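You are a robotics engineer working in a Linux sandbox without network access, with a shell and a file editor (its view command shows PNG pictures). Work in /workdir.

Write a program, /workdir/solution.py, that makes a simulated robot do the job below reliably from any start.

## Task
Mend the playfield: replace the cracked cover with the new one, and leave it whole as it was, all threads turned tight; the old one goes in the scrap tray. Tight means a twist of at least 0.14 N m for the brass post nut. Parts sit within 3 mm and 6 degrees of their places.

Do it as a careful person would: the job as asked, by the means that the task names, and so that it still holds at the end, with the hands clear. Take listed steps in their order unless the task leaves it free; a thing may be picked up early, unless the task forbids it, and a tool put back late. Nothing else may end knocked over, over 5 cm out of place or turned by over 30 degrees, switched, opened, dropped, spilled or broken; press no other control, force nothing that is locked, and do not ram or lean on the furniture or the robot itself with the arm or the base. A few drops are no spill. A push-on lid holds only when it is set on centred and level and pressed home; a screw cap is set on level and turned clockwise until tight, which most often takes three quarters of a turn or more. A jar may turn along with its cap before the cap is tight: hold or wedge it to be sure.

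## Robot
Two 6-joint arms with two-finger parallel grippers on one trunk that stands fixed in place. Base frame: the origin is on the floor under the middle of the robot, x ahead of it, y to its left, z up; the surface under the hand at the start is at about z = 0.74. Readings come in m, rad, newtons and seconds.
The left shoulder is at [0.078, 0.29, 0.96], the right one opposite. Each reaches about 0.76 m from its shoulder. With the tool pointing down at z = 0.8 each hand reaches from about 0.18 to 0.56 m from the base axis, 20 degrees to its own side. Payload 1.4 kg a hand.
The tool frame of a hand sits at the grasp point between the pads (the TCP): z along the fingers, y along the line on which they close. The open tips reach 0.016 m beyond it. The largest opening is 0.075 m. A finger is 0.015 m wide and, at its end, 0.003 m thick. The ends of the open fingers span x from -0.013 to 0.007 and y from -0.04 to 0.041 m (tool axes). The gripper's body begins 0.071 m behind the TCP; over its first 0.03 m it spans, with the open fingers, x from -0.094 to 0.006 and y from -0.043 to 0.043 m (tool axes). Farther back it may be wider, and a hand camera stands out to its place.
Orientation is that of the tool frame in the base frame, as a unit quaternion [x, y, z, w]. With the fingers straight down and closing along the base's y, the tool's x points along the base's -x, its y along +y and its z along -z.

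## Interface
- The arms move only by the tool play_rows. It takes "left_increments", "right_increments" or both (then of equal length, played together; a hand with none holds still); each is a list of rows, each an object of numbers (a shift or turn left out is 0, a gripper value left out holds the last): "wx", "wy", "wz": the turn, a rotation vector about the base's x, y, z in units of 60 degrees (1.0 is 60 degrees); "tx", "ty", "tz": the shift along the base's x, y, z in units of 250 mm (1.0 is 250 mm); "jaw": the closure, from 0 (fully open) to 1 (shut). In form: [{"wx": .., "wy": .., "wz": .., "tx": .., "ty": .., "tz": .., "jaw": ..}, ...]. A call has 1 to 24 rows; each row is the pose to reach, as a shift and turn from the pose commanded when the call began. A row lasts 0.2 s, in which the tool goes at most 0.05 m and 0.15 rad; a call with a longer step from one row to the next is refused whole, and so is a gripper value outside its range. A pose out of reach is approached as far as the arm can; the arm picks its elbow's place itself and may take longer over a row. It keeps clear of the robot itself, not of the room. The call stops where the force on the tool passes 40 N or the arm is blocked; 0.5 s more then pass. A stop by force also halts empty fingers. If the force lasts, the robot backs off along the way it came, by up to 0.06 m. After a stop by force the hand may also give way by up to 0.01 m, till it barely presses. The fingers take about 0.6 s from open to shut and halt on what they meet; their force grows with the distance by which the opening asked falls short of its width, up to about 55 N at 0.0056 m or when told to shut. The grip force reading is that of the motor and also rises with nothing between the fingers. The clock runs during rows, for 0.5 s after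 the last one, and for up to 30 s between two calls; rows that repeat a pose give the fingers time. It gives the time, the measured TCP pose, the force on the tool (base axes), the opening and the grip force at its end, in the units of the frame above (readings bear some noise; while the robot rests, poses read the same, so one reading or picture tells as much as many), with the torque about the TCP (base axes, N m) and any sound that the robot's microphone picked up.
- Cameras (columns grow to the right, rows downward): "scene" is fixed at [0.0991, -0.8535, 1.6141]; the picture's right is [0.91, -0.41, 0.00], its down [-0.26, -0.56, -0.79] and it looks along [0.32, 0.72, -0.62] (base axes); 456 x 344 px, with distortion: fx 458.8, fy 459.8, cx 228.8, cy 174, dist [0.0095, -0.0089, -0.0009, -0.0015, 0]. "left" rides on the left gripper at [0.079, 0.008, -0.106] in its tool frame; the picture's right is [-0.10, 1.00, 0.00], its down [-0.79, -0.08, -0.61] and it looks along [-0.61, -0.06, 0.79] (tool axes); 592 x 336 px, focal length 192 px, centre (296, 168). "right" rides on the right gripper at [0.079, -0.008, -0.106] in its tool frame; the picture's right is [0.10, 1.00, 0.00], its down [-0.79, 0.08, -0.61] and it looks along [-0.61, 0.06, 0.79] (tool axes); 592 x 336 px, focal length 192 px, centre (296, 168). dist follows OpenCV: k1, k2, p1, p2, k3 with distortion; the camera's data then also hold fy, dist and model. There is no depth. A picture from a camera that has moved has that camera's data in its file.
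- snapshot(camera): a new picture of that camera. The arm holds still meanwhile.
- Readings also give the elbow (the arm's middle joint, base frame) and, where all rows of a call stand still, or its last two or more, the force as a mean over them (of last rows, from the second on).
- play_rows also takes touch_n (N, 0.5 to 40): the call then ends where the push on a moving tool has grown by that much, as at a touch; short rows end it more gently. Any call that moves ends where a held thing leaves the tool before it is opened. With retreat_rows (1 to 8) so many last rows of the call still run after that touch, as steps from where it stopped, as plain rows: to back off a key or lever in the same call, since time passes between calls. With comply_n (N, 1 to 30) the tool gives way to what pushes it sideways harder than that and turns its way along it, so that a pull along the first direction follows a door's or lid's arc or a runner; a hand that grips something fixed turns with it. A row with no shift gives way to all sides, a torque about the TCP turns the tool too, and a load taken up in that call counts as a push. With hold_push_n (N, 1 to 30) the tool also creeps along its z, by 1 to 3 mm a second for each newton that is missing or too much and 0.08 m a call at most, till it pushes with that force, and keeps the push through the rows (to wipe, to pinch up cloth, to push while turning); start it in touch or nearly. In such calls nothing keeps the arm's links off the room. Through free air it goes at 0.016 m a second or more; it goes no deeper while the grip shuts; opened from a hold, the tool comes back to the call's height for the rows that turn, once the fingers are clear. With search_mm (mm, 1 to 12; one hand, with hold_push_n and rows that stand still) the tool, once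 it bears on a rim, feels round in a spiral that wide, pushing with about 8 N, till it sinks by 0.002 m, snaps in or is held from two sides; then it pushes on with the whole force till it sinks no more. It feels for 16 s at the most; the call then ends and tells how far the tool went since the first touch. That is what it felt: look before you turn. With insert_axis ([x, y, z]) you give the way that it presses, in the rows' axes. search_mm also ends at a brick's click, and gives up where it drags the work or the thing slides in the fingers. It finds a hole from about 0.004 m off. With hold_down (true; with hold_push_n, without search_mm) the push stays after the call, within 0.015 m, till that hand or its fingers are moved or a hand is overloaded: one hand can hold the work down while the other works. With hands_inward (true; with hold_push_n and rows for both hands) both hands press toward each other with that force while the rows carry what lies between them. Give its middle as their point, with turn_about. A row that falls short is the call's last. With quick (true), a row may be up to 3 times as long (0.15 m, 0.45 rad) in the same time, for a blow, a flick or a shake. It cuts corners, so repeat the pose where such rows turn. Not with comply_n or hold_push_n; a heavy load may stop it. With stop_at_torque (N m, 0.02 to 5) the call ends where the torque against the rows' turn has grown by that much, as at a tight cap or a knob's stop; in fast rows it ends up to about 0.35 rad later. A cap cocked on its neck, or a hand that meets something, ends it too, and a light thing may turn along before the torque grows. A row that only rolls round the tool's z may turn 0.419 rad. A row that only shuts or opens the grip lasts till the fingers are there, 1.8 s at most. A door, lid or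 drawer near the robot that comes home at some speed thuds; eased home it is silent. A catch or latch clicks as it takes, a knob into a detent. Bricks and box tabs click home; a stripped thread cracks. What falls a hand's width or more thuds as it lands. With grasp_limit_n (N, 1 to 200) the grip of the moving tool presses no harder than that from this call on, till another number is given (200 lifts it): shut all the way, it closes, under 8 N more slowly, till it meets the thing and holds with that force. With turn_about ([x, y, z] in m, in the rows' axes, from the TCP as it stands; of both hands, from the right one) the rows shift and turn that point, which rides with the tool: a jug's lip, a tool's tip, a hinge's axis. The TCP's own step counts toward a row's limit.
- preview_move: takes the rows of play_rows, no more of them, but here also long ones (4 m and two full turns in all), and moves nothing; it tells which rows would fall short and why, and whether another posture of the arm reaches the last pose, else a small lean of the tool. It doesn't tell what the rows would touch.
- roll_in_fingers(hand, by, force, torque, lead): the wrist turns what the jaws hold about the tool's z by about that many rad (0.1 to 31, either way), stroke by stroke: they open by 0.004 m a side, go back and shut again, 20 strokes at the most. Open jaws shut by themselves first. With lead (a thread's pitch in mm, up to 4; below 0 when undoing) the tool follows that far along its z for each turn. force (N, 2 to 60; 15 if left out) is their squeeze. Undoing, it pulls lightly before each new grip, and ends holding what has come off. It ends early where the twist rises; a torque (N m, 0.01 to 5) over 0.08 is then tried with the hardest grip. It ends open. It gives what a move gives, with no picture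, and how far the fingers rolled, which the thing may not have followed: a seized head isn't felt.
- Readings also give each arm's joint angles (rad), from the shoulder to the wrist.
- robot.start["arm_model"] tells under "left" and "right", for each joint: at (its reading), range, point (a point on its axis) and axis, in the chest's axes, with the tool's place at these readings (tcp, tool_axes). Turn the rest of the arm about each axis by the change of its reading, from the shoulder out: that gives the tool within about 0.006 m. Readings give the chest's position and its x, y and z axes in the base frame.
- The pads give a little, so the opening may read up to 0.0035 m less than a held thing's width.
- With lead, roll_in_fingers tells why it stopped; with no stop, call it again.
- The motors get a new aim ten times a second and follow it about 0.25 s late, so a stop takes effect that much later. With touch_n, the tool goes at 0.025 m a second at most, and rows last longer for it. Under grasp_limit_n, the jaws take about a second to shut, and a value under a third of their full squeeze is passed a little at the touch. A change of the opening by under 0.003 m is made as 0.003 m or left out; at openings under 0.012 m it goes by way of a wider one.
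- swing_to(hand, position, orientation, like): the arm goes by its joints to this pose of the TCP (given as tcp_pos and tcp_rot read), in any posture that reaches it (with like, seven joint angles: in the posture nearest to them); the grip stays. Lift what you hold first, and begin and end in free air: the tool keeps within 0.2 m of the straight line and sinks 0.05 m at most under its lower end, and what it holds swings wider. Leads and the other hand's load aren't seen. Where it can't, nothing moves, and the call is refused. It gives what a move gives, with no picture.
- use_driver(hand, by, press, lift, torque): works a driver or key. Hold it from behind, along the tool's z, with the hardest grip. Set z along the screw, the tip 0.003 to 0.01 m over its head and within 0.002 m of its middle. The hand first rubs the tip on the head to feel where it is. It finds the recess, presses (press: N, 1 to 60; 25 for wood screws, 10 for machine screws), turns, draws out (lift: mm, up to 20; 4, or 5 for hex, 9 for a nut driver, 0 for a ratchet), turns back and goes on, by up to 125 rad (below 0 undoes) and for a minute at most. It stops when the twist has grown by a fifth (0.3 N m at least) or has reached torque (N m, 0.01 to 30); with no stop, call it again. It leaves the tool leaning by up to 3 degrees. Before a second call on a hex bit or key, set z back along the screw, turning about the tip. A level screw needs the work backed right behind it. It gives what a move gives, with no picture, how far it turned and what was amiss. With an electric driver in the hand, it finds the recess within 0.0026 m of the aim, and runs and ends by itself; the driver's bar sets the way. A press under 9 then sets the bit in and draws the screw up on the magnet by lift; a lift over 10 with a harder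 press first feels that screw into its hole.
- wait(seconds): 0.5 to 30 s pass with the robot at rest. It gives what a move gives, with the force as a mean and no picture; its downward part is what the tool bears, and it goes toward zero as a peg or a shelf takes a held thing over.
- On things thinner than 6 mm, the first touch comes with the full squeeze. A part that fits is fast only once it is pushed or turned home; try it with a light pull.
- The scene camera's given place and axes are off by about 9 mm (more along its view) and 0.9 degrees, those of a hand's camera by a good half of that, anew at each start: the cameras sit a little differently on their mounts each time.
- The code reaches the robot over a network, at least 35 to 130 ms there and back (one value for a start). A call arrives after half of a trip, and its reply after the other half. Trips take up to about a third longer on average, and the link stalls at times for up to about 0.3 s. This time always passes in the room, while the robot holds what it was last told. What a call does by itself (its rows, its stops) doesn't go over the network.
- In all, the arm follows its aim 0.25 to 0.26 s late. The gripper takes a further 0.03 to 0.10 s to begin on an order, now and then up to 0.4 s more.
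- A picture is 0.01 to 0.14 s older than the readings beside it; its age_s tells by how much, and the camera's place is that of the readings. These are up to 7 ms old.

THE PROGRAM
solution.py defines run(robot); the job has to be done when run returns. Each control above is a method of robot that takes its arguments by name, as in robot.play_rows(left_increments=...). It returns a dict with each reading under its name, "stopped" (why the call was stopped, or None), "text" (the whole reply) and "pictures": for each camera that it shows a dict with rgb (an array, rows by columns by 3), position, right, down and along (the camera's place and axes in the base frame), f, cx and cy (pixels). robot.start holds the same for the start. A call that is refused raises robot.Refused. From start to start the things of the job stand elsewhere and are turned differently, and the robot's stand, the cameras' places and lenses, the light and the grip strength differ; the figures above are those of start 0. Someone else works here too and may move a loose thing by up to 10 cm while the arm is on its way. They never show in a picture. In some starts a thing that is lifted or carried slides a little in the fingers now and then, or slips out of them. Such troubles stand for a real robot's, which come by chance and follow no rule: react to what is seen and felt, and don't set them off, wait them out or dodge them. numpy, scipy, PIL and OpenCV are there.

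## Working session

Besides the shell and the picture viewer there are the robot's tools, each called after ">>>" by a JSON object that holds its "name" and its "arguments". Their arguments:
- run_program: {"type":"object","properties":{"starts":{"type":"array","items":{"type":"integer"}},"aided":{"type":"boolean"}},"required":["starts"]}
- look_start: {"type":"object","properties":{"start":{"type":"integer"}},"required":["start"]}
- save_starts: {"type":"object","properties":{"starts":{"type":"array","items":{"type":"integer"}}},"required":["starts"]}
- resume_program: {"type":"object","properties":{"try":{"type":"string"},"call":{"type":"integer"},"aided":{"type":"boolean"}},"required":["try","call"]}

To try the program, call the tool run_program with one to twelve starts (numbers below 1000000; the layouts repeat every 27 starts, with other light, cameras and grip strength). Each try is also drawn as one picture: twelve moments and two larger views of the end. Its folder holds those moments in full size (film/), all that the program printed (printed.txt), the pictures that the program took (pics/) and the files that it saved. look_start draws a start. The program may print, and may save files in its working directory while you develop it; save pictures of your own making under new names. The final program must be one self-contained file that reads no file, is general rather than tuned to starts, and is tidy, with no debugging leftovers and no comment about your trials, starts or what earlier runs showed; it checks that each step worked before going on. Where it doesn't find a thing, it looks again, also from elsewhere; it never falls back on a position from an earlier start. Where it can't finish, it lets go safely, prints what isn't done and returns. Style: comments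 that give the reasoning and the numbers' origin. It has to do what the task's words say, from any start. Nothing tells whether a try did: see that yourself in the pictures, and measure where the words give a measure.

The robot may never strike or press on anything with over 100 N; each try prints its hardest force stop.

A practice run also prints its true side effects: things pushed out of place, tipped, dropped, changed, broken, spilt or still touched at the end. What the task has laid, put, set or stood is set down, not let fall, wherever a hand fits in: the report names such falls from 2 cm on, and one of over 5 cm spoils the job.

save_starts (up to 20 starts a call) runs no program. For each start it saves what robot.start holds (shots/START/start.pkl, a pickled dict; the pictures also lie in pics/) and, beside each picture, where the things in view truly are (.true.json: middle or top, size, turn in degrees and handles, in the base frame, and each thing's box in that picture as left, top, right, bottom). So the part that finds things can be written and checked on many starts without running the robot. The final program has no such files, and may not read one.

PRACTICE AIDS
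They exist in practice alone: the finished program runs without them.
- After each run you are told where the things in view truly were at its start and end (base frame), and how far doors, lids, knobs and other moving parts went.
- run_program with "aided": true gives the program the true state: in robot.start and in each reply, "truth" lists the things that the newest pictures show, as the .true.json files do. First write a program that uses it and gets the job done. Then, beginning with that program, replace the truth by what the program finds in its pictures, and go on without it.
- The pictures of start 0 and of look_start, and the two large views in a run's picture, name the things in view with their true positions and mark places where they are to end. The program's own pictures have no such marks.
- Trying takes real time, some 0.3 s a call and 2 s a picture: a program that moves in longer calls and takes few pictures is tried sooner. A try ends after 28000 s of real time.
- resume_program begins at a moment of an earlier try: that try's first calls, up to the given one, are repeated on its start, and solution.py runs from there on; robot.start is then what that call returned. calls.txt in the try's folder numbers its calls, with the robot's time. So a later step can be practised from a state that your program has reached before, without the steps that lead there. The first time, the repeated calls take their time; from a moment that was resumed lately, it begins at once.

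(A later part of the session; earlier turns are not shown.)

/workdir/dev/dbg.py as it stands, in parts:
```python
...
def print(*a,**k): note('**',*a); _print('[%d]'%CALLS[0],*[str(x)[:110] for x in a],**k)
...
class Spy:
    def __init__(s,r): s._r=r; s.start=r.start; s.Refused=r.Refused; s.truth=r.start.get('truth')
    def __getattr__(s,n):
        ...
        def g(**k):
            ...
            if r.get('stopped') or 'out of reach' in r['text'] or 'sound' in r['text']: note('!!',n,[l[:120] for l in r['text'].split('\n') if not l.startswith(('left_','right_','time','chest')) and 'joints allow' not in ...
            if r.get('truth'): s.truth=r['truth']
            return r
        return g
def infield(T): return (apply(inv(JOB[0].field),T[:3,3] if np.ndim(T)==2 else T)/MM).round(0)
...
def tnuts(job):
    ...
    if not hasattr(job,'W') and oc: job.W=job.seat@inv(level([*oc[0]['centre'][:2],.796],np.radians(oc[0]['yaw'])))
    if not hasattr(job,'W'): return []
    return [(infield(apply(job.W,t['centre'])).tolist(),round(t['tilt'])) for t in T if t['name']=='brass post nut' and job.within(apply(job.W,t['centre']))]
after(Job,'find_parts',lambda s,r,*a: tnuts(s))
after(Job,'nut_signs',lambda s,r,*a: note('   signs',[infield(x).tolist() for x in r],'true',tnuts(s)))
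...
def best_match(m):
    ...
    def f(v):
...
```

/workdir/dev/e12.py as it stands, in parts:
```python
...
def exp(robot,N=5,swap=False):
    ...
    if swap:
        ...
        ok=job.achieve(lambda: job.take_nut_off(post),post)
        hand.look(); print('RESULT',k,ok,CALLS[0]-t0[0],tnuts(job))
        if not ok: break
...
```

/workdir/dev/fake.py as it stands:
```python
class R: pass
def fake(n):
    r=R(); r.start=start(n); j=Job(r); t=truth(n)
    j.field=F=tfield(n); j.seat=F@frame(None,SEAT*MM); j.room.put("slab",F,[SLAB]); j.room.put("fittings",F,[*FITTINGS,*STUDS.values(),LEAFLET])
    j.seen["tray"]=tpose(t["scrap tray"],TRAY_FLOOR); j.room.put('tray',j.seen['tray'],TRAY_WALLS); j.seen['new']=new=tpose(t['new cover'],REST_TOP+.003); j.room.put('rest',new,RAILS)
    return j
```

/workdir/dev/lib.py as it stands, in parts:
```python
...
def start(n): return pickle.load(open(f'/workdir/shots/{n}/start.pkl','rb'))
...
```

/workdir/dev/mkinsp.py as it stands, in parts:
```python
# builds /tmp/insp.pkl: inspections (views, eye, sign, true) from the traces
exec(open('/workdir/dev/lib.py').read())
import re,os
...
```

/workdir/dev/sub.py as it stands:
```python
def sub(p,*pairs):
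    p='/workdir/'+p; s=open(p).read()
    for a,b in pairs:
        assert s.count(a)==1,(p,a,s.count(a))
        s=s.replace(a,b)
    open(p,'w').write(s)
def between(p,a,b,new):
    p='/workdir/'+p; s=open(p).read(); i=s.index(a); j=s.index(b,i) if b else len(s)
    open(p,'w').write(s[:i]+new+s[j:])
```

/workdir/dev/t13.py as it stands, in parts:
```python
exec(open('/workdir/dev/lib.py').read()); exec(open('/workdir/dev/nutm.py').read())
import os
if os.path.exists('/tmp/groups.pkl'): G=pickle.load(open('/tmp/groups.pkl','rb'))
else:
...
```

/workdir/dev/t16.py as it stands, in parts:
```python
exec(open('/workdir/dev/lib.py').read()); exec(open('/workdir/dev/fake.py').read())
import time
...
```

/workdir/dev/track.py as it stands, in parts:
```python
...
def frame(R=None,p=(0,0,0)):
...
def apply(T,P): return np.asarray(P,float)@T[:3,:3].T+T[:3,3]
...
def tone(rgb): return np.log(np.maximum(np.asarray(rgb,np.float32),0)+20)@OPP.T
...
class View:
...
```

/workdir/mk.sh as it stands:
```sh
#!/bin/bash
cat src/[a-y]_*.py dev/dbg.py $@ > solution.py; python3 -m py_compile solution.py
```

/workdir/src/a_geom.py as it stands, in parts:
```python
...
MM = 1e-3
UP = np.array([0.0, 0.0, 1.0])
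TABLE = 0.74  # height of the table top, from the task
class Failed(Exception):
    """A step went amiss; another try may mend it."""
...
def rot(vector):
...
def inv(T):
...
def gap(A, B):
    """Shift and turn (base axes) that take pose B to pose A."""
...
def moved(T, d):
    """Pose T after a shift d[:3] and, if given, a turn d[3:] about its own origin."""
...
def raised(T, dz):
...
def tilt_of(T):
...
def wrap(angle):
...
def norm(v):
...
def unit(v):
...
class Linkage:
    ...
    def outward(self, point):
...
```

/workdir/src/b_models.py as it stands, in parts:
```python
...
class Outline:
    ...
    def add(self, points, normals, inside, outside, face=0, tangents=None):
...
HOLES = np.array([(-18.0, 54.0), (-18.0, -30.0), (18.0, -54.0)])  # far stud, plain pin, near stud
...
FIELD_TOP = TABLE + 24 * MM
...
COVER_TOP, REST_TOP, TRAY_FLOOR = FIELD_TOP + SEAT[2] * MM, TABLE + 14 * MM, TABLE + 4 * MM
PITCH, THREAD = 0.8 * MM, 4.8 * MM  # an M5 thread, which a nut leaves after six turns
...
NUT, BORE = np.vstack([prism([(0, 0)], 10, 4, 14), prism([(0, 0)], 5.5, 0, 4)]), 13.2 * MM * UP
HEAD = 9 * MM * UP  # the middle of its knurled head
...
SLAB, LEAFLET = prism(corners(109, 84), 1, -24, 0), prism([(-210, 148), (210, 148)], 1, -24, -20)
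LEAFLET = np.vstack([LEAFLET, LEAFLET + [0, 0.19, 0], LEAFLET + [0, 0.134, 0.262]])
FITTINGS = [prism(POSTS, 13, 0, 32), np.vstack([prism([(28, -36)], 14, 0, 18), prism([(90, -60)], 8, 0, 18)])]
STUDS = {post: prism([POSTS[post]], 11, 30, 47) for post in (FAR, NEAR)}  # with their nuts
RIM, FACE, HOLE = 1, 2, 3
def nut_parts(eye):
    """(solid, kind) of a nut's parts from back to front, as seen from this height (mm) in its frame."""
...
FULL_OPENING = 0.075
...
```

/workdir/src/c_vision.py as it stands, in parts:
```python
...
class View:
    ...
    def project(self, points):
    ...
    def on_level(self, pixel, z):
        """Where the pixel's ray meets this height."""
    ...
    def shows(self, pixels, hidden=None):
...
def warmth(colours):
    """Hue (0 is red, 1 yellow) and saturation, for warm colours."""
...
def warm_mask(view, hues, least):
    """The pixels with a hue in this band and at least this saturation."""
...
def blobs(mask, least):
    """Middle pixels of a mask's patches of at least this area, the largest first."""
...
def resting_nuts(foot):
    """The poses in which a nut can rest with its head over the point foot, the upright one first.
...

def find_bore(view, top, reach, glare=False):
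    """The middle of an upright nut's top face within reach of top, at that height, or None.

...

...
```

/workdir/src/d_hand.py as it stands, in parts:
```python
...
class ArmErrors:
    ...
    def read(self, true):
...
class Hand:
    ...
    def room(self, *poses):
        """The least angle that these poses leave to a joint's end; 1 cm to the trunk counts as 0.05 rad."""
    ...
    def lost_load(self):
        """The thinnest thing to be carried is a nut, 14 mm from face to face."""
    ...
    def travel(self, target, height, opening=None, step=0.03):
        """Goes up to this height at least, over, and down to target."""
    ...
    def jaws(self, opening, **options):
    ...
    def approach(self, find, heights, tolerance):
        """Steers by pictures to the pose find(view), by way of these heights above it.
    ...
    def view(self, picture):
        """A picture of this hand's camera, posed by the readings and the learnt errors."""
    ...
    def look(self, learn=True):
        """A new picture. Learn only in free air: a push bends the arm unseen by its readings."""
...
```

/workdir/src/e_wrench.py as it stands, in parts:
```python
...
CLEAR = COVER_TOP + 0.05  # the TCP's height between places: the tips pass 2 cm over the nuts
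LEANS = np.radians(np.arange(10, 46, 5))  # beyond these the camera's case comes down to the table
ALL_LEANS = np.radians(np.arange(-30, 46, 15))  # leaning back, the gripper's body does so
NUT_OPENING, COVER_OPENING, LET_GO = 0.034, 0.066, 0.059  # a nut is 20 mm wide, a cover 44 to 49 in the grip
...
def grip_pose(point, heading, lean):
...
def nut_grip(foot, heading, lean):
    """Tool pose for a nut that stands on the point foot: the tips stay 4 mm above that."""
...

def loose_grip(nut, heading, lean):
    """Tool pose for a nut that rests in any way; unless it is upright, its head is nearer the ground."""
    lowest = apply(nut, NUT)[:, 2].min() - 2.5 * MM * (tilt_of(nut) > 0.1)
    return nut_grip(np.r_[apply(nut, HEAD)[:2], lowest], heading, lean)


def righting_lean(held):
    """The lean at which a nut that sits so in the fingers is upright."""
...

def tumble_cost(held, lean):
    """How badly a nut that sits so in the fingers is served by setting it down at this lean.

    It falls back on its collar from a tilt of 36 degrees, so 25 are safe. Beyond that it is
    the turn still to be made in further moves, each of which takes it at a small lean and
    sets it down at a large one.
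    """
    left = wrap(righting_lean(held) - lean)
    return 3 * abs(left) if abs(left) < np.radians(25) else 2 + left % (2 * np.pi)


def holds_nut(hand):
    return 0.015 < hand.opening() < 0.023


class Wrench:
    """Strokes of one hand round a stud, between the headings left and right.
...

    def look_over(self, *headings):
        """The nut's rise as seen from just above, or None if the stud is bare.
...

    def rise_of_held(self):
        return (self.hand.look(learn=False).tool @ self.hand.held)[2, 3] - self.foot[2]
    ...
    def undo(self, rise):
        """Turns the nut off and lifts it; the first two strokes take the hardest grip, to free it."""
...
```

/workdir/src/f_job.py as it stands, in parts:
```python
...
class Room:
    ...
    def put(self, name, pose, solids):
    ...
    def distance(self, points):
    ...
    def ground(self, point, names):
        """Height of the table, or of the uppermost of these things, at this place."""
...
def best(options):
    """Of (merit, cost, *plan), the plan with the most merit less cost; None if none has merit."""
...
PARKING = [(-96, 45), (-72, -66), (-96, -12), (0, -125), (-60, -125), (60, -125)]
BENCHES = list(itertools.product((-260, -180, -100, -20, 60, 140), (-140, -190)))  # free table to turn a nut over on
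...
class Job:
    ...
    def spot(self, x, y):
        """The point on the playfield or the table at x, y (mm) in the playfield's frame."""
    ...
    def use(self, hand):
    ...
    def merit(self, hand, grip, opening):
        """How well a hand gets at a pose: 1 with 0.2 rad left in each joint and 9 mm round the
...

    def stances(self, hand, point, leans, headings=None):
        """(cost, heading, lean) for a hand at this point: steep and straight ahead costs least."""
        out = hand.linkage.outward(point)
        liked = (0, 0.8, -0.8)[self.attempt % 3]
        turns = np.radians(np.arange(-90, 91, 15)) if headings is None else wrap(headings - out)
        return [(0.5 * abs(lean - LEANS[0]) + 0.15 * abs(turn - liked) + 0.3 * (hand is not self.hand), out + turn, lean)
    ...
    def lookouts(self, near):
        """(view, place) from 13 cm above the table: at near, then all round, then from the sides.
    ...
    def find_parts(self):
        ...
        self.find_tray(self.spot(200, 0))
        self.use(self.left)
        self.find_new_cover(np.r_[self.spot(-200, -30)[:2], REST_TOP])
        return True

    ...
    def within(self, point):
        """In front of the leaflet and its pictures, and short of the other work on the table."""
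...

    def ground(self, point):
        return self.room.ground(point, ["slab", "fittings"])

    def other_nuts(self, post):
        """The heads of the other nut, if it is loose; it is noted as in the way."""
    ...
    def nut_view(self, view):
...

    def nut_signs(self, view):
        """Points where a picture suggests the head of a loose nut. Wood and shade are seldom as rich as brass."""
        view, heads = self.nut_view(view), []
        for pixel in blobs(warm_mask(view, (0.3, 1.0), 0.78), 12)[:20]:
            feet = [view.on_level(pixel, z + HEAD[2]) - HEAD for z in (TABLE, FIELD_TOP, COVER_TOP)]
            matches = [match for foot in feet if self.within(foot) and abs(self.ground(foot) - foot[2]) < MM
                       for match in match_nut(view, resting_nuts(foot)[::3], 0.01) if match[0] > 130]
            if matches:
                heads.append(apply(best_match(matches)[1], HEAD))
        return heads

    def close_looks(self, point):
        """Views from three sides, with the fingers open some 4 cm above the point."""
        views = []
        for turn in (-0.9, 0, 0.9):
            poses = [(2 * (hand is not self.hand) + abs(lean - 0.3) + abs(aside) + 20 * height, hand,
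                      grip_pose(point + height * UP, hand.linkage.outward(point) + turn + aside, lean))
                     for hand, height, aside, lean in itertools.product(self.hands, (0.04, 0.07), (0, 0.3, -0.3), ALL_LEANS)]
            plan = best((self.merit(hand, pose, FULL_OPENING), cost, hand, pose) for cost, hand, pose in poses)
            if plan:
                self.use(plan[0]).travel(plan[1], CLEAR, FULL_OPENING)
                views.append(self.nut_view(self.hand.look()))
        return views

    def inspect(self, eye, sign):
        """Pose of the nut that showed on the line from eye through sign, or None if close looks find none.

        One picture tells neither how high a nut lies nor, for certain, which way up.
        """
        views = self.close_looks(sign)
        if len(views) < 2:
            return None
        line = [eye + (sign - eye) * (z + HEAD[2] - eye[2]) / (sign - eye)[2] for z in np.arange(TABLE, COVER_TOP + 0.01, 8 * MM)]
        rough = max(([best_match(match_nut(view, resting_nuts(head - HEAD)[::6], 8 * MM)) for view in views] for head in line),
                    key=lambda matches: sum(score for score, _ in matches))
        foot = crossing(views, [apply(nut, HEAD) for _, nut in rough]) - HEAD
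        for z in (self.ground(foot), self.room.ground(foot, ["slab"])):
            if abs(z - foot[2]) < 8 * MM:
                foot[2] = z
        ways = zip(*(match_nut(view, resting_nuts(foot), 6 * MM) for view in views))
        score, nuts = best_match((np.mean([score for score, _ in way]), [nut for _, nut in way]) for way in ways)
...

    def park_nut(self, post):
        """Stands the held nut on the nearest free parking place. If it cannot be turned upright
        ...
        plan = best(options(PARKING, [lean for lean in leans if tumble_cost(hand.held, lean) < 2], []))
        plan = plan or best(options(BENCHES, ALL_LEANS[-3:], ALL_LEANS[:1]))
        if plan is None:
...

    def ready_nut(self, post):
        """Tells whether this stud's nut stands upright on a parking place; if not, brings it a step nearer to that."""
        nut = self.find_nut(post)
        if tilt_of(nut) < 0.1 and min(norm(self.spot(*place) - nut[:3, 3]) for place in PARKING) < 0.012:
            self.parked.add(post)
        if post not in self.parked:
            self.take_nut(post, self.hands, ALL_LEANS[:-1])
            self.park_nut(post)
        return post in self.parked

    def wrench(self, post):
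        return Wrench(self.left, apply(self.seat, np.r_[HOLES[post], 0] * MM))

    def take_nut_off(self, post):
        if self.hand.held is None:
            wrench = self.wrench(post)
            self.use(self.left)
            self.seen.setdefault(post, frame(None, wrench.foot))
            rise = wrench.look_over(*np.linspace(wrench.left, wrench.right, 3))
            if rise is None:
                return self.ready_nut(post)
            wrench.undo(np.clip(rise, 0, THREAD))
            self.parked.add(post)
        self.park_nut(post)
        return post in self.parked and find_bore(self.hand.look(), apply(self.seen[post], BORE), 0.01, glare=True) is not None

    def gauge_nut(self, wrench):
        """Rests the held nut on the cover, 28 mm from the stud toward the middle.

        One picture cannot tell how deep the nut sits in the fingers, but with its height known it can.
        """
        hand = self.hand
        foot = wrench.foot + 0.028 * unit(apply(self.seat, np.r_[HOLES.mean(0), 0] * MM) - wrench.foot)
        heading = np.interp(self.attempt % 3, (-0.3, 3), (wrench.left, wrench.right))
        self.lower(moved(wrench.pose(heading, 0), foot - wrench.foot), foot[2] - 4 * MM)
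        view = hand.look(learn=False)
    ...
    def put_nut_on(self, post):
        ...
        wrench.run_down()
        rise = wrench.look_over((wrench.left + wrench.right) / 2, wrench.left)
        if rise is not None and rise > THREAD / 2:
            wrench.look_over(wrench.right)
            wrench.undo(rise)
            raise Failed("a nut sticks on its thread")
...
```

View /workdir/v/a.png

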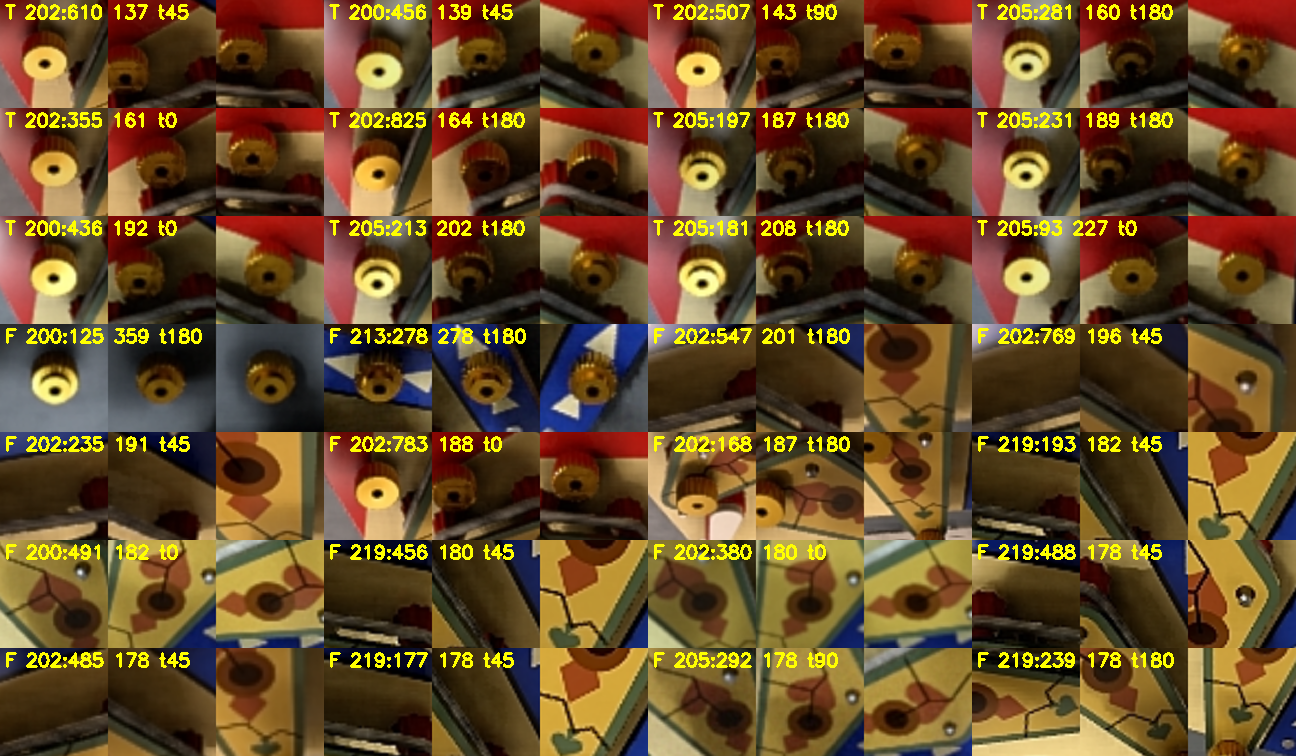

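```bash
cd /workdir && cat > dev/nutm.py <<'EOF'
PAR=dict(ring=2.,kn=0.,e0=.04,wf=.5,wb=1.,red=0,cons=15,edge=0.,s1=.35)
def match_nut(view, poses, reach):
    cell, half = 0.7 * MM, 22
    centre, margin = apply(poses[0], HEAD), round(reach / cell)
    middle, zoom = view.project(centre), apply(inv(view.pose), centre)[2] / view.focal[0] / cell
    grid = np.mgrid[-half - margin:half + margin + 1, -half - margin:half + margin + 1].T
    seen, colours = view.shows(middle + grid / zoom), view.colours(middle + grid / zoom)
    hue, saturation = warmth(colours); red=(hue<=.2)&(saturation>.6)
    saturation *= (hue > 0.2) & (hue < 1.1)
    least = np.clip(np.percentile(saturation[np.linalg.norm(grid, axis=-1) > half], 85) + 0.2, 0.3, 0.62)
    brass = np.clip((saturation - least) / 0.1, np.where((colours[..., 0] > 240)|red&bool(PAR['red']), 0, -1), 1)
    brass = cv2.morphologyEx(brass, cv2.MORPH_CLOSE, cv2.getStructuringElement(cv2.MORPH_ELLIPSE, (5, 5)))
    bright = np.log(colours.mean(-1) + 10)
    streak=np.log(cv2.GaussianBlur(np.abs(bright-cv2.GaussianBlur(bright,(0,0),1.5)),(0,0),1.2)/PAR['e0']+.3).clip(-1,1)
    t=tone(colours); gy,gx=np.gradient(t,axis=(0,1)); mag=np.sqrt((gx**2+gy**2).sum(-1)); edge=mag/(mag+.08)
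    def total(image, where):
        return cv2.matchTemplate((image * seen).astype(np.float32), where.astype(np.float32), cv2.TM_CCORR)
    matches = []
    for pose in poses:
        labels = np.zeros((2 * half + 1, 2 * half + 1), np.uint8)
        for part, label in nut_parts(apply(inv(pose), view.pose[:3, 3])[2] / MM):
            corners = (view.project(apply(pose, part)) - middle) * zoom + half
            cv2.fillConvexPoly(labels, cv2.convexHull((corners * 8).round().astype(np.int32)), label, shift=3)
        face, hole = cv2.erode(np.uint8(labels == FACE), np.ones((3, 3))), labels == HOLE
        sil=np.uint8(labels>0); d1=cv2.dilate(sil,np.ones((3,3)))
        ring = cv2.dilate(sil, np.ones((9, 9))) > d1
        score = total(brass, labels > 0) - PAR['ring'] * total(np.maximum(brass, 0), ring)
        if PAR['kn']: score+=PAR['kn']*total(streak,labels==RIM)
        if PAR['edge']: score+=PAR['edge']*total(edge-.4,d1>cv2.erode(sil,np.ones((3,3))))
        if face.sum() > 10:
            area, hole_area = total(1, face) + 1e-3, total(1, hole) + 1e-3
            mean = total(bright, face) / area
            spread = np.sqrt(np.maximum(total(bright ** 2, face) / area - mean ** 2, 0) + 0.08 ** 2)
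            score += PAR['wf'] * area * np.log(PAR['s1'] / spread)
            score += PAR['wb']*hole_area * np.clip(2 * np.abs(mean - total(bright, hole) / hole_area), 0, 1.5)
        shift = np.array(np.unravel_index(score.argmax(), score.shape))[::-1] - margin
        head = apply(pose, HEAD)
        matches.append((score.max() * (cell / MM) ** 2, moved(pose, view.on_level(view.project(head) + shift / zoom, head[2]) - head)))
    return matches
def judge(views,feet):
    out=[]
    for foot in feet:
        for way in zip(*(match_nut(v,resting_nuts(foot),.01) for v in views)):
            s,nuts=zip(*way); nut=np.median(nuts,0); off=np.linalg.norm((np.array(nuts)-nut)[:,:3,3],axis=1)/MM
            out.append((np.mean(s-PAR['cons']*np.maximum(off-2,0)),nut))
    return out
EOF
cat > dev/t17.py <<'EOF'
exec(open('/workdir/dev/lib.py').read()); exec(open('/workdir/dev/fake.py').read())
if not sys.argv[1:]==['src']: exec(open('/workdir/dev/nutm.py').read())
from multiprocessing import Pool
cv2.setNumThreads(1)
def mk(d): v=View.__new__(View); v.__dict__.update(d); v.rgb=v.rgb.astype(np.float32); return v
j=fake(0); D=[]; import collections; cnt=collections.Counter()
for d in pickle.load(open('/tmp/insp.pkl','rb')):
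    j.field=F=d['field']; j.seen=d['seen']; j.room.put("slab",F,[SLAB]); j.room.put("fittings",F,[*FITTINGS,*STUDS.values(),LEAFLET])
    V=[j.nut_view(mk(v)) for v in d['views']]; eye,sign=d['eye'],d['sign']
    feet=[eye+(sign-eye)*(z+HEAD[2]-eye[2])/(sign-eye)[2]-HEAD for z in (TABLE,FIELD_TOP,FIELD_TOP+.018,COVER_TOP)]
    feet=[f for f in feet if abs(j.ground(f)-f[2])<MM]
    if d['name'] in('200:125','213:278'): d['true']=[(sign,180)]
    c,t=min(d['true'],key=lambda t:norm(np.cross(t[0]-eye,unit(sign-eye)))); true=norm(np.cross(c-eye,unit(sign-eye)))<.012
    key=(d['name'][:3],tuple((sign/.02).round())); cnt[key]+=1
    if len(V)>1 and feet and cnt[key]<3: D.append(dict(name=d['name'],V=V,feet=feet,true=true,c=c,t=t))
for g in pickle.load(open('/tmp/groups.pkl','rb')):
    if g['tilt']>.1 or len(D)%2: D.append(dict(name=g['name'],V=[mk(v) for v in g['views'][:3]],feet=[np.r_[g['c'][:2],g['z']]],true=True,c=g['c'],t=np.degrees(g['tilt']),ax=rot([0,0,g['yaw']])@rot([0,g['tilt'],0])@UP))
def one(k):
    d=D[k]; M=judge(d['V'],d['feet']); s,nut=best_match(M); m=0
    if d['true']:
        good=[(np.arccos(np.clip(p[:3,2]@d['ax'],-1,1))<.6 if 'ax' in d else abs(np.degrees(tilt_of(p))-d['t'])<25) for _,p in M]
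        m=max(x[0] for x,g in zip(M,good) if g)-max(x[0] for x,g in zip(M,good) if not g)
    return round(s),round(m),d['name'],d['true'],round(norm(apply(nut,HEAD)-d['c'])/MM)
for args in sys.argv[1:]:
    if args!='src':
        P0=dict(PAR)
        for a in args.split(): PAR[a.split('=')[0]]=float(a.split('=')[1])
    with Pool(2) as p: R_=p.map(one,range(len(D)))
    T=sorted(r for r in R_ if r[3]); Fa=sorted(r for r in R_ if not r[3])[::-1]
    print(args,len(T),len(Fa)); print('  true',[r[0] for r in T[:10]],'false',[(r[0],r[2]) for r in Fa[:4]],[r[0] for r in Fa[4:10]]); print('  margins',sorted((r[1],r[2]) for r in T)[:6],'off',sorted(r[4] for r in T)[-4:])
    if args!='src': PAR.update(P0)
EOF
time python3 dev/t17.py "ring=2" "kn=.5" "kn=.5 red=1" "edge=2" "kn=.5 edge=2 red=1"
```

```text
ring=2 69 49
  true [2, 80, 124, 134, 167, 170, 180, 204, 219, 246] false [(159, '205:292'), (146, '202:271'), (139, '219:149'), (130, '219:239')] [128, 127, 122, 121, 121, 118]
  margins [(-28, '200:368'), (-20, '219:262'), (-15, '205:147'), (-6, '200:384'), (2, '132:117'), (2, '202:355')] off [6, 6, 11, 18]
kn=.5 69 49
  true [42, 159, 173, 199, 237, 244, 259, 265, 272, 288] false [(220, '205:292'), (203, '200:465'), (196, '202:475'), (196, '202:380')] [189, 188, 184, 177, 157, 153]
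  margins [(-37, '200:384'), (-24, '202:355'), (-20, '223:300'), (-16, '213:278'), (-15, '130:117'), (-15, '202:409')] off [5, 6, 7, 18]
kn=.5 red=1 69 49
  true [42, 166, 248, 259, 273, 273, 288, 295, 307, 315] false [(220, '205:292'), (203, '200:465'), (196, '202:475'), (196, '202:380')] [189, 188, 184, 177, 157, 153]
  margins [(-16, '213:278'), (-15, '130:117'), (-14, '135:117'), (-12, '219:262'), (-11, '130:213'), (-11, '223:300')] off [4, 5, 5, 18]
edge=2 69 49
  true [16, 113, 169, 187, 213, 245, 253, 269, 270, 304] false [(205, '205:292'), (185, '219:149'), (174, '200:491'), (167, '200:465')] [165, 163, 160, 152, 151, 144]
  margins [(-22, '200:384'), (-5, '219:262'), (1, '219:89'), (9, '132:117'), (11, '213:278'), (12, '223:300')] off [5, 6, 6, 19]
kn=.5 edge=2 red=1 69 49
  true [59, 203, 307, 319, 331, 333, 346, 350, 369, 374] false [(262, '205:292'), (249, '200:465'), (232, '202:475'), (226, '200:491')] [224, 216, 215, 207, 202, 193]
  margins [(-24, '135:117'), (-21, '213:278'), (-17, '213:141'), (-13, '7:279'), (-12, '130:117'), (-11, '10:288')] off [5, 5, 6, 18]
real	2m48.948s
user	5m29.559s
sys	0m1.554s
```

```bash
cd /workdir && time python3 dev/t17.py "red=1" "red=1 edge=2" "red=1 edge=2 ring=2.6" "red=1 edge=2 ring=2.6 wb=2 wf=.7" "red=1 edge=3 ring=3 cons=8" "red=1 edge=2 ring=2.6 wf=.3 cons=8" "red=1 edge=2 ring=2.6 kn=.2 cons=8"
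```

```text
red=1 69 49
  true [2, 86, 209, 219, 230, 231, 239, 246, 253, 253] false [(159, '205:292'), (146, '202:271'), (139, '219:149'), (130, '219:239')] [128, 127, 122, 121, 118, 118]
  margins [(-19, '219:262'), (2, '132:117'), (13, '200:163'), (15, '145:155'), (15, '219:89'), (17, '145:113')] off [5, 6, 6, 18]
red=1 edge=2 69 49
  true [12, 119, 268, 280, 291, 291, 294, 304, 319, 321] false [(205, '205:292'), (185, '219:149'), (174, '200:491'), (167, '200:465')] [165, 163, 160, 152, 151, 144]
  margins [(-4, '219:262'), (7, '219:89'), (9, '132:117'), (12, '213:278'), (20, '145:113'), (21, '223:300')] off [5, 6, 6, 18]
red=1 edge=2 ring=2.6 69 49
  true [13, 93, 233, 244, 254, 261, 262, 262, 274, 293] false [(169, '205:292'), (146, '200:491'), (144, '202:380'), (136, '219:149')] [135, 132, 131, 122, 108, 98]
  margins [(-5, '219:262'), (7, '132:117'), (12, '213:278'), (17, '219:89'), (19, '202:205'), (19, '213:226')] off [5, 6, 6, 18]
red=1 edge=2 ring=2.6 wb=2 wf=.7 69 49
  true [16, 97, 281, 293, 309, 314, 315, 323, 324, 326] false [(180, '205:292'), (152, '202:262'), (151, '202:380'), (141, '200:465')] [136, 134, 131, 128, 126, 122]
  margins [(0, '219:262'), (3, '132:117'), (17, '219:89'), (24, '138:144'), (25, '200:163'), (26, '145:155')] off [5, 6, 6, 18]
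red=1 edge=3 ring=3 cons=8 69 49
  true [47, 142, 239, 248, 251, 251, 272, 273, 288, 291] false [(167, '205:292'), (155, '200:491'), (154, '202:380'), (146, '202:262')] [144, 135, 130, 125, 125, 118]
  margins [(6, '202:205'), (6, '219:89'), (9, '219:262'), (11, '132:117'), (11, '213:226'), (11, '213:278')] off [5, 5, 6, 18]
red=1 edge=2 ring=2.6 wf=.3 cons=8 69 49
  true [41, 140, 214, 217, 227, 237, 243, 245, 250, 269] false [(177, '205:292'), (163, '200:491'), (160, '202:380'), (150, '200:465')] [147, 142, 142, 136, 123, 115]
  margins [(-10, '202:205'), (-4, '132:117'), (-4, '213:226'), (1, '219:262'), (2, '219:89'), (5, '213:278')] off [5, 6, 7, 18]
red=1 edge=2 ring=2.6 kn=.2 cons=8 69 49
  true [62, 174, 248, 260, 271, 278, 279, 285, 296, 309] false [(192, '205:292'), (181, '202:380'), (176, '200:465'), (174, '200:491')] [169, 167, 152, 148, 147, 123]
  margins [(-1, '213:278'), (5, '10:288'), (5, '7:279'), (8, '219:262'), (14, '219:89'), (14, '223:300')] off [4, 5, 5, 18]
real	3m32.972s
user	6m57.677s
sys	0m1.853s
```

```bash
cd /workdir && cat > /tmp/ed.py <<'EOF'
exec(open('/workdir/dev/sub.py').read())
between('src/c_vision.py','def match_nut(','def find_bore(','''def match_nut(view, poses, reach):
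    """For each pose of a nut, (score, pose shifted sideways by up to reach to where it fits best).

    A score adds up evidence, in square mm: brass within the silhouette and none round it, an
    edge along it, an even brightness on the flat faces (the knurled rim is streaked) and a bore
    that stands out. In full view a nut gets 280 to 700, and shade or print of its colour under 200.
    """
    cell, half = 0.7 * MM, 22
    centre, margin = apply(poses[0], HEAD), round(reach / cell)
    middle, zoom = view.project(centre), apply(inv(view.pose), centre)[2] / view.focal[0] / cell
    grid = np.mgrid[-half - margin:half + margin + 1, -half - margin:half + margin + 1].T
    seen, colours = view.shows(middle + grid / zoom), view.colours(middle + grid / zoom)
    hue, saturation = warmth(colours)
    # Brass mirrors what is round it, so it only has to be richer than that; glare and red tell nothing.
    mute = (colours[..., 0] > 240) | (hue <= 0.2) & (saturation > 0.6)
    saturation *= (hue > 0.2) & (hue < 1.1)
    least = np.clip(np.percentile(saturation[np.linalg.norm(grid, axis=-1) > half], 85) + 0.2, 0.3, 0.62)
    brass = np.clip((saturation - least) / 0.1, mute - 1.0, 1)
    brass = cv2.morphologyEx(brass, cv2.MORPH_CLOSE, cv2.getStructuringElement(cv2.MORPH_ELLIPSE, (5, 5)))
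    bright = np.log(colours.mean(-1) + 10)
    slope = np.sqrt(np.square(np.gradient(tone(colours), axis=(0, 1))).sum((0, 3)))
    edge = slope / (slope + 0.08) - 0.4

    def total(image, where):
        return cv2.matchTemplate((image * seen).astype(np.float32), where.astype(np.float32), cv2.TM_CCORR)

    matches = []
    for pose in poses:
        labels = np.zeros((2 * half + 1, 2 * half + 1), np.uint8)
        for part, label in nut_parts(apply(inv(pose), view.pose[:3, 3])[2] / MM):
            corners = (view.project(apply(pose, part)) - middle) * zoom + half
            cv2.fillConvexPoly(labels, cv2.convexHull((corners * 8).round().astype(np.int32)), label, shift=3)
        core, body, halo = (cv2.blur(np.float32(labels > 0), (k, k)) > least for k, least in ((3, 0.99), (3, 0.01), (9, 0.01)))
        face, hole = cv2.erode(np.uint8(labels == FACE), np.ones((3, 3))), labels == HOLE
        # The ring has 1 / 2.6 of the silhouette's area, so an even patch of brass colour gains nothing.
        score = total(brass, labels > 0) - 2.6 * total(np.maximum(brass, 0), halo > body) + 2 * total(edge, body > core)
        if face.sum() > 10:
            area, hole_area = total(1, face) + 1e-3, total(1, hole) + 1e-3
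            mean = total(bright, face) / area
            spread = np.sqrt(np.maximum(total(bright ** 2, face) / area - mean ** 2, 0) + 0.08 ** 2)
            score += 0.7 * area * np.log(0.35 / spread)
            score += hole_area * np.clip(4 * np.abs(mean - total(bright, hole) / hole_area), 0, 3)
        shift = np.array(np.unravel_index(score.argmax(), score.shape))[::-1] - margin
        head = apply(pose, HEAD)
        found = view.on_level(view.project(head) + shift / zoom, head[2])
        matches.append((score.max() * (cell / MM) ** 2, moved(pose, found - head)))
    return matches


def best_match(matches):
    return max(matches, key=lambda match: match[0], default=(0, None))


def judge(views, feet):
    """(score, pose) for each way in which a nut may rest near each of these points, as several views agree on it."""
    for foot in feet:
        for matches in zip(*(match_nut(view, resting_nuts(foot), 0.01) for view in views)):
            scores, nuts = zip(*matches)
            nut = np.median(nuts, axis=0)
            strays = np.linalg.norm((nuts - nut)[:, :3, 3], axis=1) / MM  # 2 mm is what the cameras may be off
            yield np.mean(scores - 15 * np.maximum(strays - 2, 0)), nut


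''')
between('src/e_wrench.py','    def look_over(self, *headings):','    def rise_of_held(','''    def look_over(self, start, end):
        """The nut's rise as seen from just above at three headings, or None unless two show it on the stud.

        It is where the line of sight to the bore meets the stud's axis. The looks also teach
        the arm its errors along the stroke.
        """
        rises = []
        for heading in np.linspace(start, end, 3):
            self.hand.travel(self.pose(heading, 0.028), CLEAR, NUT_OPENING)
            view = self.hand.look()
            bore = find_bore(view, self.foot + BORE + THREAD / 2 * UP, 8 * MM)
            if bore is not None:
                ray = bore - view.pose[:3, 3]
                miss = bore + ray * ((self.foot - bore)[:2] @ ray[:2]) / (ray[:2] @ ray[:2]) - self.foot - BORE
                if norm(miss[:2]) < 2.5 * MM:
                    rises.append(miss[2])
        return float(np.median(rises)) if len(rises) > 1 and np.diff(np.sort(rises)).min() < 3 * MM else None

''')
between('src/e_wrench.py','def tumble_cost(','def holds_nut(','''def tumble_cost(held, lean):
    """How badly a nut that sits so in the fingers is served by setting it down at this lean.

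    It falls back on its collar from a tilt of 36 degrees, so 25 are safe, and these cost under 2.
    Beyond that it is the turn still to be made in further moves, each of which takes it at
    a small lean and sets it down at a large one. Held askew or by its faces it cannot be turned.
    """
    left = wrap(righting_lean(held) - lean)
    if abs(held[1, 2]) > 0.4:
        return 40 - abs(held[1, 2])
    return 3 * abs(left) if abs(left) < np.radians(25) else 2 + 4 * (left % (2 * np.pi))


''')
sub('src/e_wrench.py',("ALL_LEANS = np.radians(np.arange(-30, 46, 15))","ALL_LEANS = np.radians([-30, -15, 0, 15, 30, 38, 45])"),
('''def loose_grip(nut, heading, lean):
    """Tool pose for a nut that rests in any way; unless it is upright, its head is nearer the ground."""
    lowest = apply(nut, NUT)[:, 2].min() - 2.5 * MM * (tilt_of(nut) > 0.1)
    return nut_grip(np.r_[apply(nut, HEAD)[:2], lowest], heading, lean)
''','''def loose_grip(nut, heading, lean, short):
    """Tool pose for a nut that rests in any way, with the pads so far short of its middle.

    Unless it is upright, its head reaches the ground, so the tips go 2.5 mm deeper.
    """
    foot = np.r_[apply(nut, HEAD)[:2], apply(nut, NUT)[:, 2].min() - 2.5 * MM * (tilt_of(nut) > 0.1)]
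    return nut_grip(foot - short * rot(heading * UP)[:, 0], heading, lean)
'''))
between('src/f_job.py','    def ground(self, point):','    def other_nuts(','''    def feet(self, view, pixel):
        """The places where a nut may rest whose head shows at this pixel, give or take 6 mm."""
        feet = [view.on_level(pixel, z + HEAD[2]) - HEAD for z in (TABLE, FIELD_TOP, COVER_TOP)]
        return [foot for foot in feet if self.within(foot) and any(
            abs(self.room.ground(foot[:2] + d * MM, ["slab", "fittings"]) - foot[2]) < MM for d in corners(6, 6))]

''')
between('src/f_job.py','    def nut_signs(self, view):','    def park_nut(','''    def nut_signs(self, view):
        """Where a picture suggests the head of a loose nut, the likeliest first. Wood and shade are seldom as rich as brass."""
        view = self.nut_view(view)
        signs = [best_match(match for foot in self.feet(view, pixel) for match in match_nut(view, resting_nuts(foot)[::3], 0.01))
                 for pixel in blobs(warm_mask(view, (0.3, 1.0), 0.78), 12)[:20]]
        return [apply(nut, HEAD) for score, nut in sorted(signs, key=lambda sign: -sign[0]) if score > 170]

    def close_looks(self, point):
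        """Views from three sides with nothing in the line of sight, the fingers open some 4 cm above the point."""
        def options(turn):
            for hand, height, aside, lean in itertools.product(self.hands, (0.04, 0.07), (0, 0.3, -0.3), ALL_LEANS[:5]):
                pose = grip_pose(point + height * UP, hand.linkage.outward(point) + turn + aside, lean)
                sight = point + np.outer(np.arange(10, 60, 5) * MM, unit((pose @ hand.mount)[:3, 3] - point))
                cost = 2 * (hand is not self.hand) + abs(lean - 0.3) + abs(aside) + 20 * height
                yield min(self.merit(hand, pose, FULL_OPENING), self.room.distance(sight) / (3 * MM)), cost, hand, pose
        for turn in (-0.9, 0, 0.9):
            plan = best(options(turn))
            if plan:
                self.use(plan[0]).travel(plan[1], CLEAR, FULL_OPENING)
                yield self.nut_view(self.hand.look())

    def inspect(self, view, sign):
        """Pose of the nut of which a view gave this sign, or None if close looks find none.

        One picture tells neither how high a nut lies nor, for certain, which way up.
        """
        views = list(self.close_looks(sign))
        score, nut = best_match(judge(views, self.feet(view, view.project(sign))))
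        return nut if len(views) > 1 and score > 225 - 8 * self.attempt else None

    def find_nut(self, post):
        """Looks for this stud's nut, starting where it was last seen."""
        near, others = self.seen[post][:3, 3], self.other_nuts(post)
        passed = list(others)
        for view, _ in self.lookouts(near):
            if post in self.parked and find_bore(view, near + BORE, 6 * MM, glare=True) is not None:
                return self.seen[post]
            self.parked.discard(post)
            eye = view.pose[:3, 3]
            for sign in self.nut_signs(view):
                if all(norm(np.cross(point - eye, unit(sign - eye))) > 0.012 for point in passed):
                    nut = self.inspect(view, sign)
                    if nut is not None and all(norm(apply(nut, HEAD) - other) > 0.012 for other in others):
                        self.seen[post] = nut
                        return nut
                    passed.append(sign)
        raise Failed("a nut was not found")

    def take_nut(self, post, hands, leans):
        """Takes this stud's nut by its head, in the grip that does most toward standing it upright."""
        nut = self.seen[post]
        square = np.arctan2(nut[1, 2], nut[0, 2]) + np.array([0, np.pi])  # the headings along its axis

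        def options():
            for hand, short in itertools.product(hands, (0, 4 * MM)):
                for cost, heading, lean in self.stances(hand, nut[:3, 3], leans, square):
                    grip = loose_grip(nut, heading, lean, short)
                    held = inv(grip) @ nut
                    cost += 200 * short + 4 * abs(held[1, 2]) + min(tumble_cost(held, after) for after in [lean, *ALL_LEANS[1:]])
                    yield self.merit(hand, grip, NUT_OPENING), cost, hand, heading, lean, short

        def follow(view):
            if post in self.parked:
                bore = find_bore(view, apply(self.seen[post], BORE), 0.01, glare=True)
                shift = None if bore is None else bore - apply(nut, BORE)
            else:  # a hand that leans far sees it too flatly to judge its distance: only the sideways shift counts
                score, found = match_nut(self.nut_view(view), [nut], 0.01)[0]
                ray = unit(apply(found, HEAD) - view.pose[:3, 3])
                shift = np.cross(np.cross(ray, gap(found, nut)[:3]), ray) if score > 40 else None
            if shift is None:
                raise Failed("a nut is not where it was")
            self.seen[post] = moved(nut, shift)
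            return loose_grip(self.seen[post], *stance)
        plan = best(options())
        if plan is None:
            raise Failed("a nut cannot be reached")
        hand, *stance = plan
        self.use(hand).travel(raised(loose_grip(nut, *stance), 0.035), CLEAR, NUT_OPENING)
        view = hand.approach(follow, (0.014, 0), 2 * MM)
        hand.jaws(0, grasp_limit_n=30)
        hand.held, hand.shape = inv(view.tool) @ self.seen[post], NUT
        hand.held[1, 3] -= apply(hand.held, HEAD)[1]  # the jaws have centred it
        if hand.lost_load():
            raise Failed("the fingers missed a nut")

''')
between('src/f_job.py','    def ready_nut(self, post):','    def gauge_nut(','''    def ready_nut(self, post):
        """Tells whether this stud's nut stands upright on a parking place; if not, brings it a step nearer to that."""
        nut = self.seen[post]
        if tilt_of(nut) < 0.1 and min(norm(self.spot(*place) - nut[:3, 3]) for place in PARKING) < 0.012:
            self.parked.add(post)
        if post not in self.parked:
            self.take_nut(post, self.hands, ALL_LEANS)
            self.park_nut(post)
        return post in self.parked

    def wrench(self, post):
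        return Wrench(self.left, apply(self.seat, np.r_[HOLES[post], 0] * MM))

    def nut_on_stud(self, post, wrench, *headings):
        """The nut's rise, with the hand above it at the last heading; or None, once it has been found elsewhere."""
        self.use(self.left)
        self.seen.setdefault(post, frame(None, wrench.foot))
        rise = wrench.look_over(*headings)
        if rise is None and norm(self.find_nut(post)[:3, 3] - wrench.foot) < 6 * MM and tilt_of(self.seen[post]) < 0.1:
            self.use(self.left)
            return wrench.look_over(*headings) or THREAD / 2
        return rise

    def take_nut_off(self, post):
        if self.hand.held is None:
            wrench = self.wrench(post)
            rise = self.nut_on_stud(post, wrench, wrench.left, wrench.right)
            if rise is None:
                return self.ready_nut(post)
            wrench.undo(np.clip(rise, 0, THREAD))
            self.parked.add(post)
        self.park_nut(post)
        return post in self.parked and find_bore(self.hand.look(), apply(self.seen[post], BORE), 0.01, glare=True) is not None

''')
sub('src/f_job.py',('''        self.use(self.left)
        rise = wrench.look_over(*np.linspace(wrench.right, wrench.left, 3))
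''','''        rise = self.nut_on_stud(post, wrench, wrench.right, wrench.left)
'''),('''        rise = wrench.look_over((wrench.left + wrench.right) / 2, wrench.left)
        if rise is not None and rise > THREAD / 2:
            wrench.look_over(wrench.right)
''','''        rise = wrench.look_over(wrench.right, wrench.left)
        if rise is not None and rise > THREAD / 2:
            wrench.look_over(wrench.left, wrench.right)
'''),
('''    def stances(self, hand, point, leans, headings=None):
        """(cost, heading, lean) for a hand at this point: steep and straight ahead costs least."""''','''    def stances(self, hand, point, leans, headings=()):
        """(cost, heading, lean) for a hand at this point, these headings included: steep and straight ahead costs least."""'''),
('''np.radians(np.arange(-90, 91, 15)) if headings is None else wrap(headings - out)''','''np.r_[np.radians(np.arange(-105, 106, 15)), wrap(np.array(headings) - out)]'''),
('''plan = plan or best(options(BENCHES, ALL_LEANS[-3:], ALL_LEANS[:1]))''','''plan = plan or best(options(BENCHES, ALL_LEANS[3:], ALL_LEANS[:1]))'''))
sub('dev/dbg.py',("""    if not hasattr(job,'W'): return []
""","""    if not hasattr(job,'W'): return []
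    if job.robot.stale: return 'stale'
"""),("if r.get('truth'): s.truth=r['truth']","if r.get('truth'): s.truth=r['truth']\n            if n=='snapshot': s.stale=False\n            if 'truth' in r: s.stale=not r['truth']"),("s.truth=r.start.get('truth')","s.truth=r.start.get('truth'); s.stale=False"))
EOF
python3 /tmp/ed.py; sed -i 's/M=judge(d\[.V.\],d\[.feet.\])/M=list(judge(d["V"],d["feet"]))/' dev/t17.py; python3 dev/t17.py src; grep -n "truth" runs/018_start205/printed.txt | head -3; ls runs/018_start205 runs/018_start205/pics | head -20
```

```text
runs/018_start205:
calls.txt
film
film.png
log.pkl
pics
printed.txt
solution.py
states.pkl
trace.txt

runs/018_start205/pics:
000_left.json
000_left.png
000_right.json
000_right.png
000_scene.json
000_scene.png
004_right.json
004_right.pngTraceback (most recent call last):
  File "/workdir/dev/t17.py", line 11, in <module>
    feet=[f for f in feet if abs(j.ground(f)-f[2])<MM]
                                 ^^^^^^^^
AttributeError: 'Job' object has no attribute 'ground'
```

```bash
cd /workdir && sed -i 's/j.ground(f)/j.room.ground(f,["slab","fittings"])/' dev/t17.py; python3 dev/t17.py src; python3 - <<'EOF'
exec(open('/workdir/dev/sub.py').read())
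sub('dev/e12.py',("print('RESULT',k,ok,CALLS[0]-t0[0],tnuts(job))","print('RESULT',k,ok,CALLS[0]-t0[0],[t[1] for t in tnuts(job)])"))
EOF
./mk.sh dev/e12.py
```

```text
src 69 49
  true [16, 97, 281, 293, 309, 314, 315, 323, 324, 326] false [(180, '205:292'), (152, '202:262'), (151, '202:380'), (141, '200:465')] [136, 134, 131, 128, 126, 122]
  margins [(0, '219:262'), (3, '132:117'), (17, '219:89'), (24, '138:144'), (25, '200:163'), (26, '145:155')] off [5, 6, 6, 18]
```

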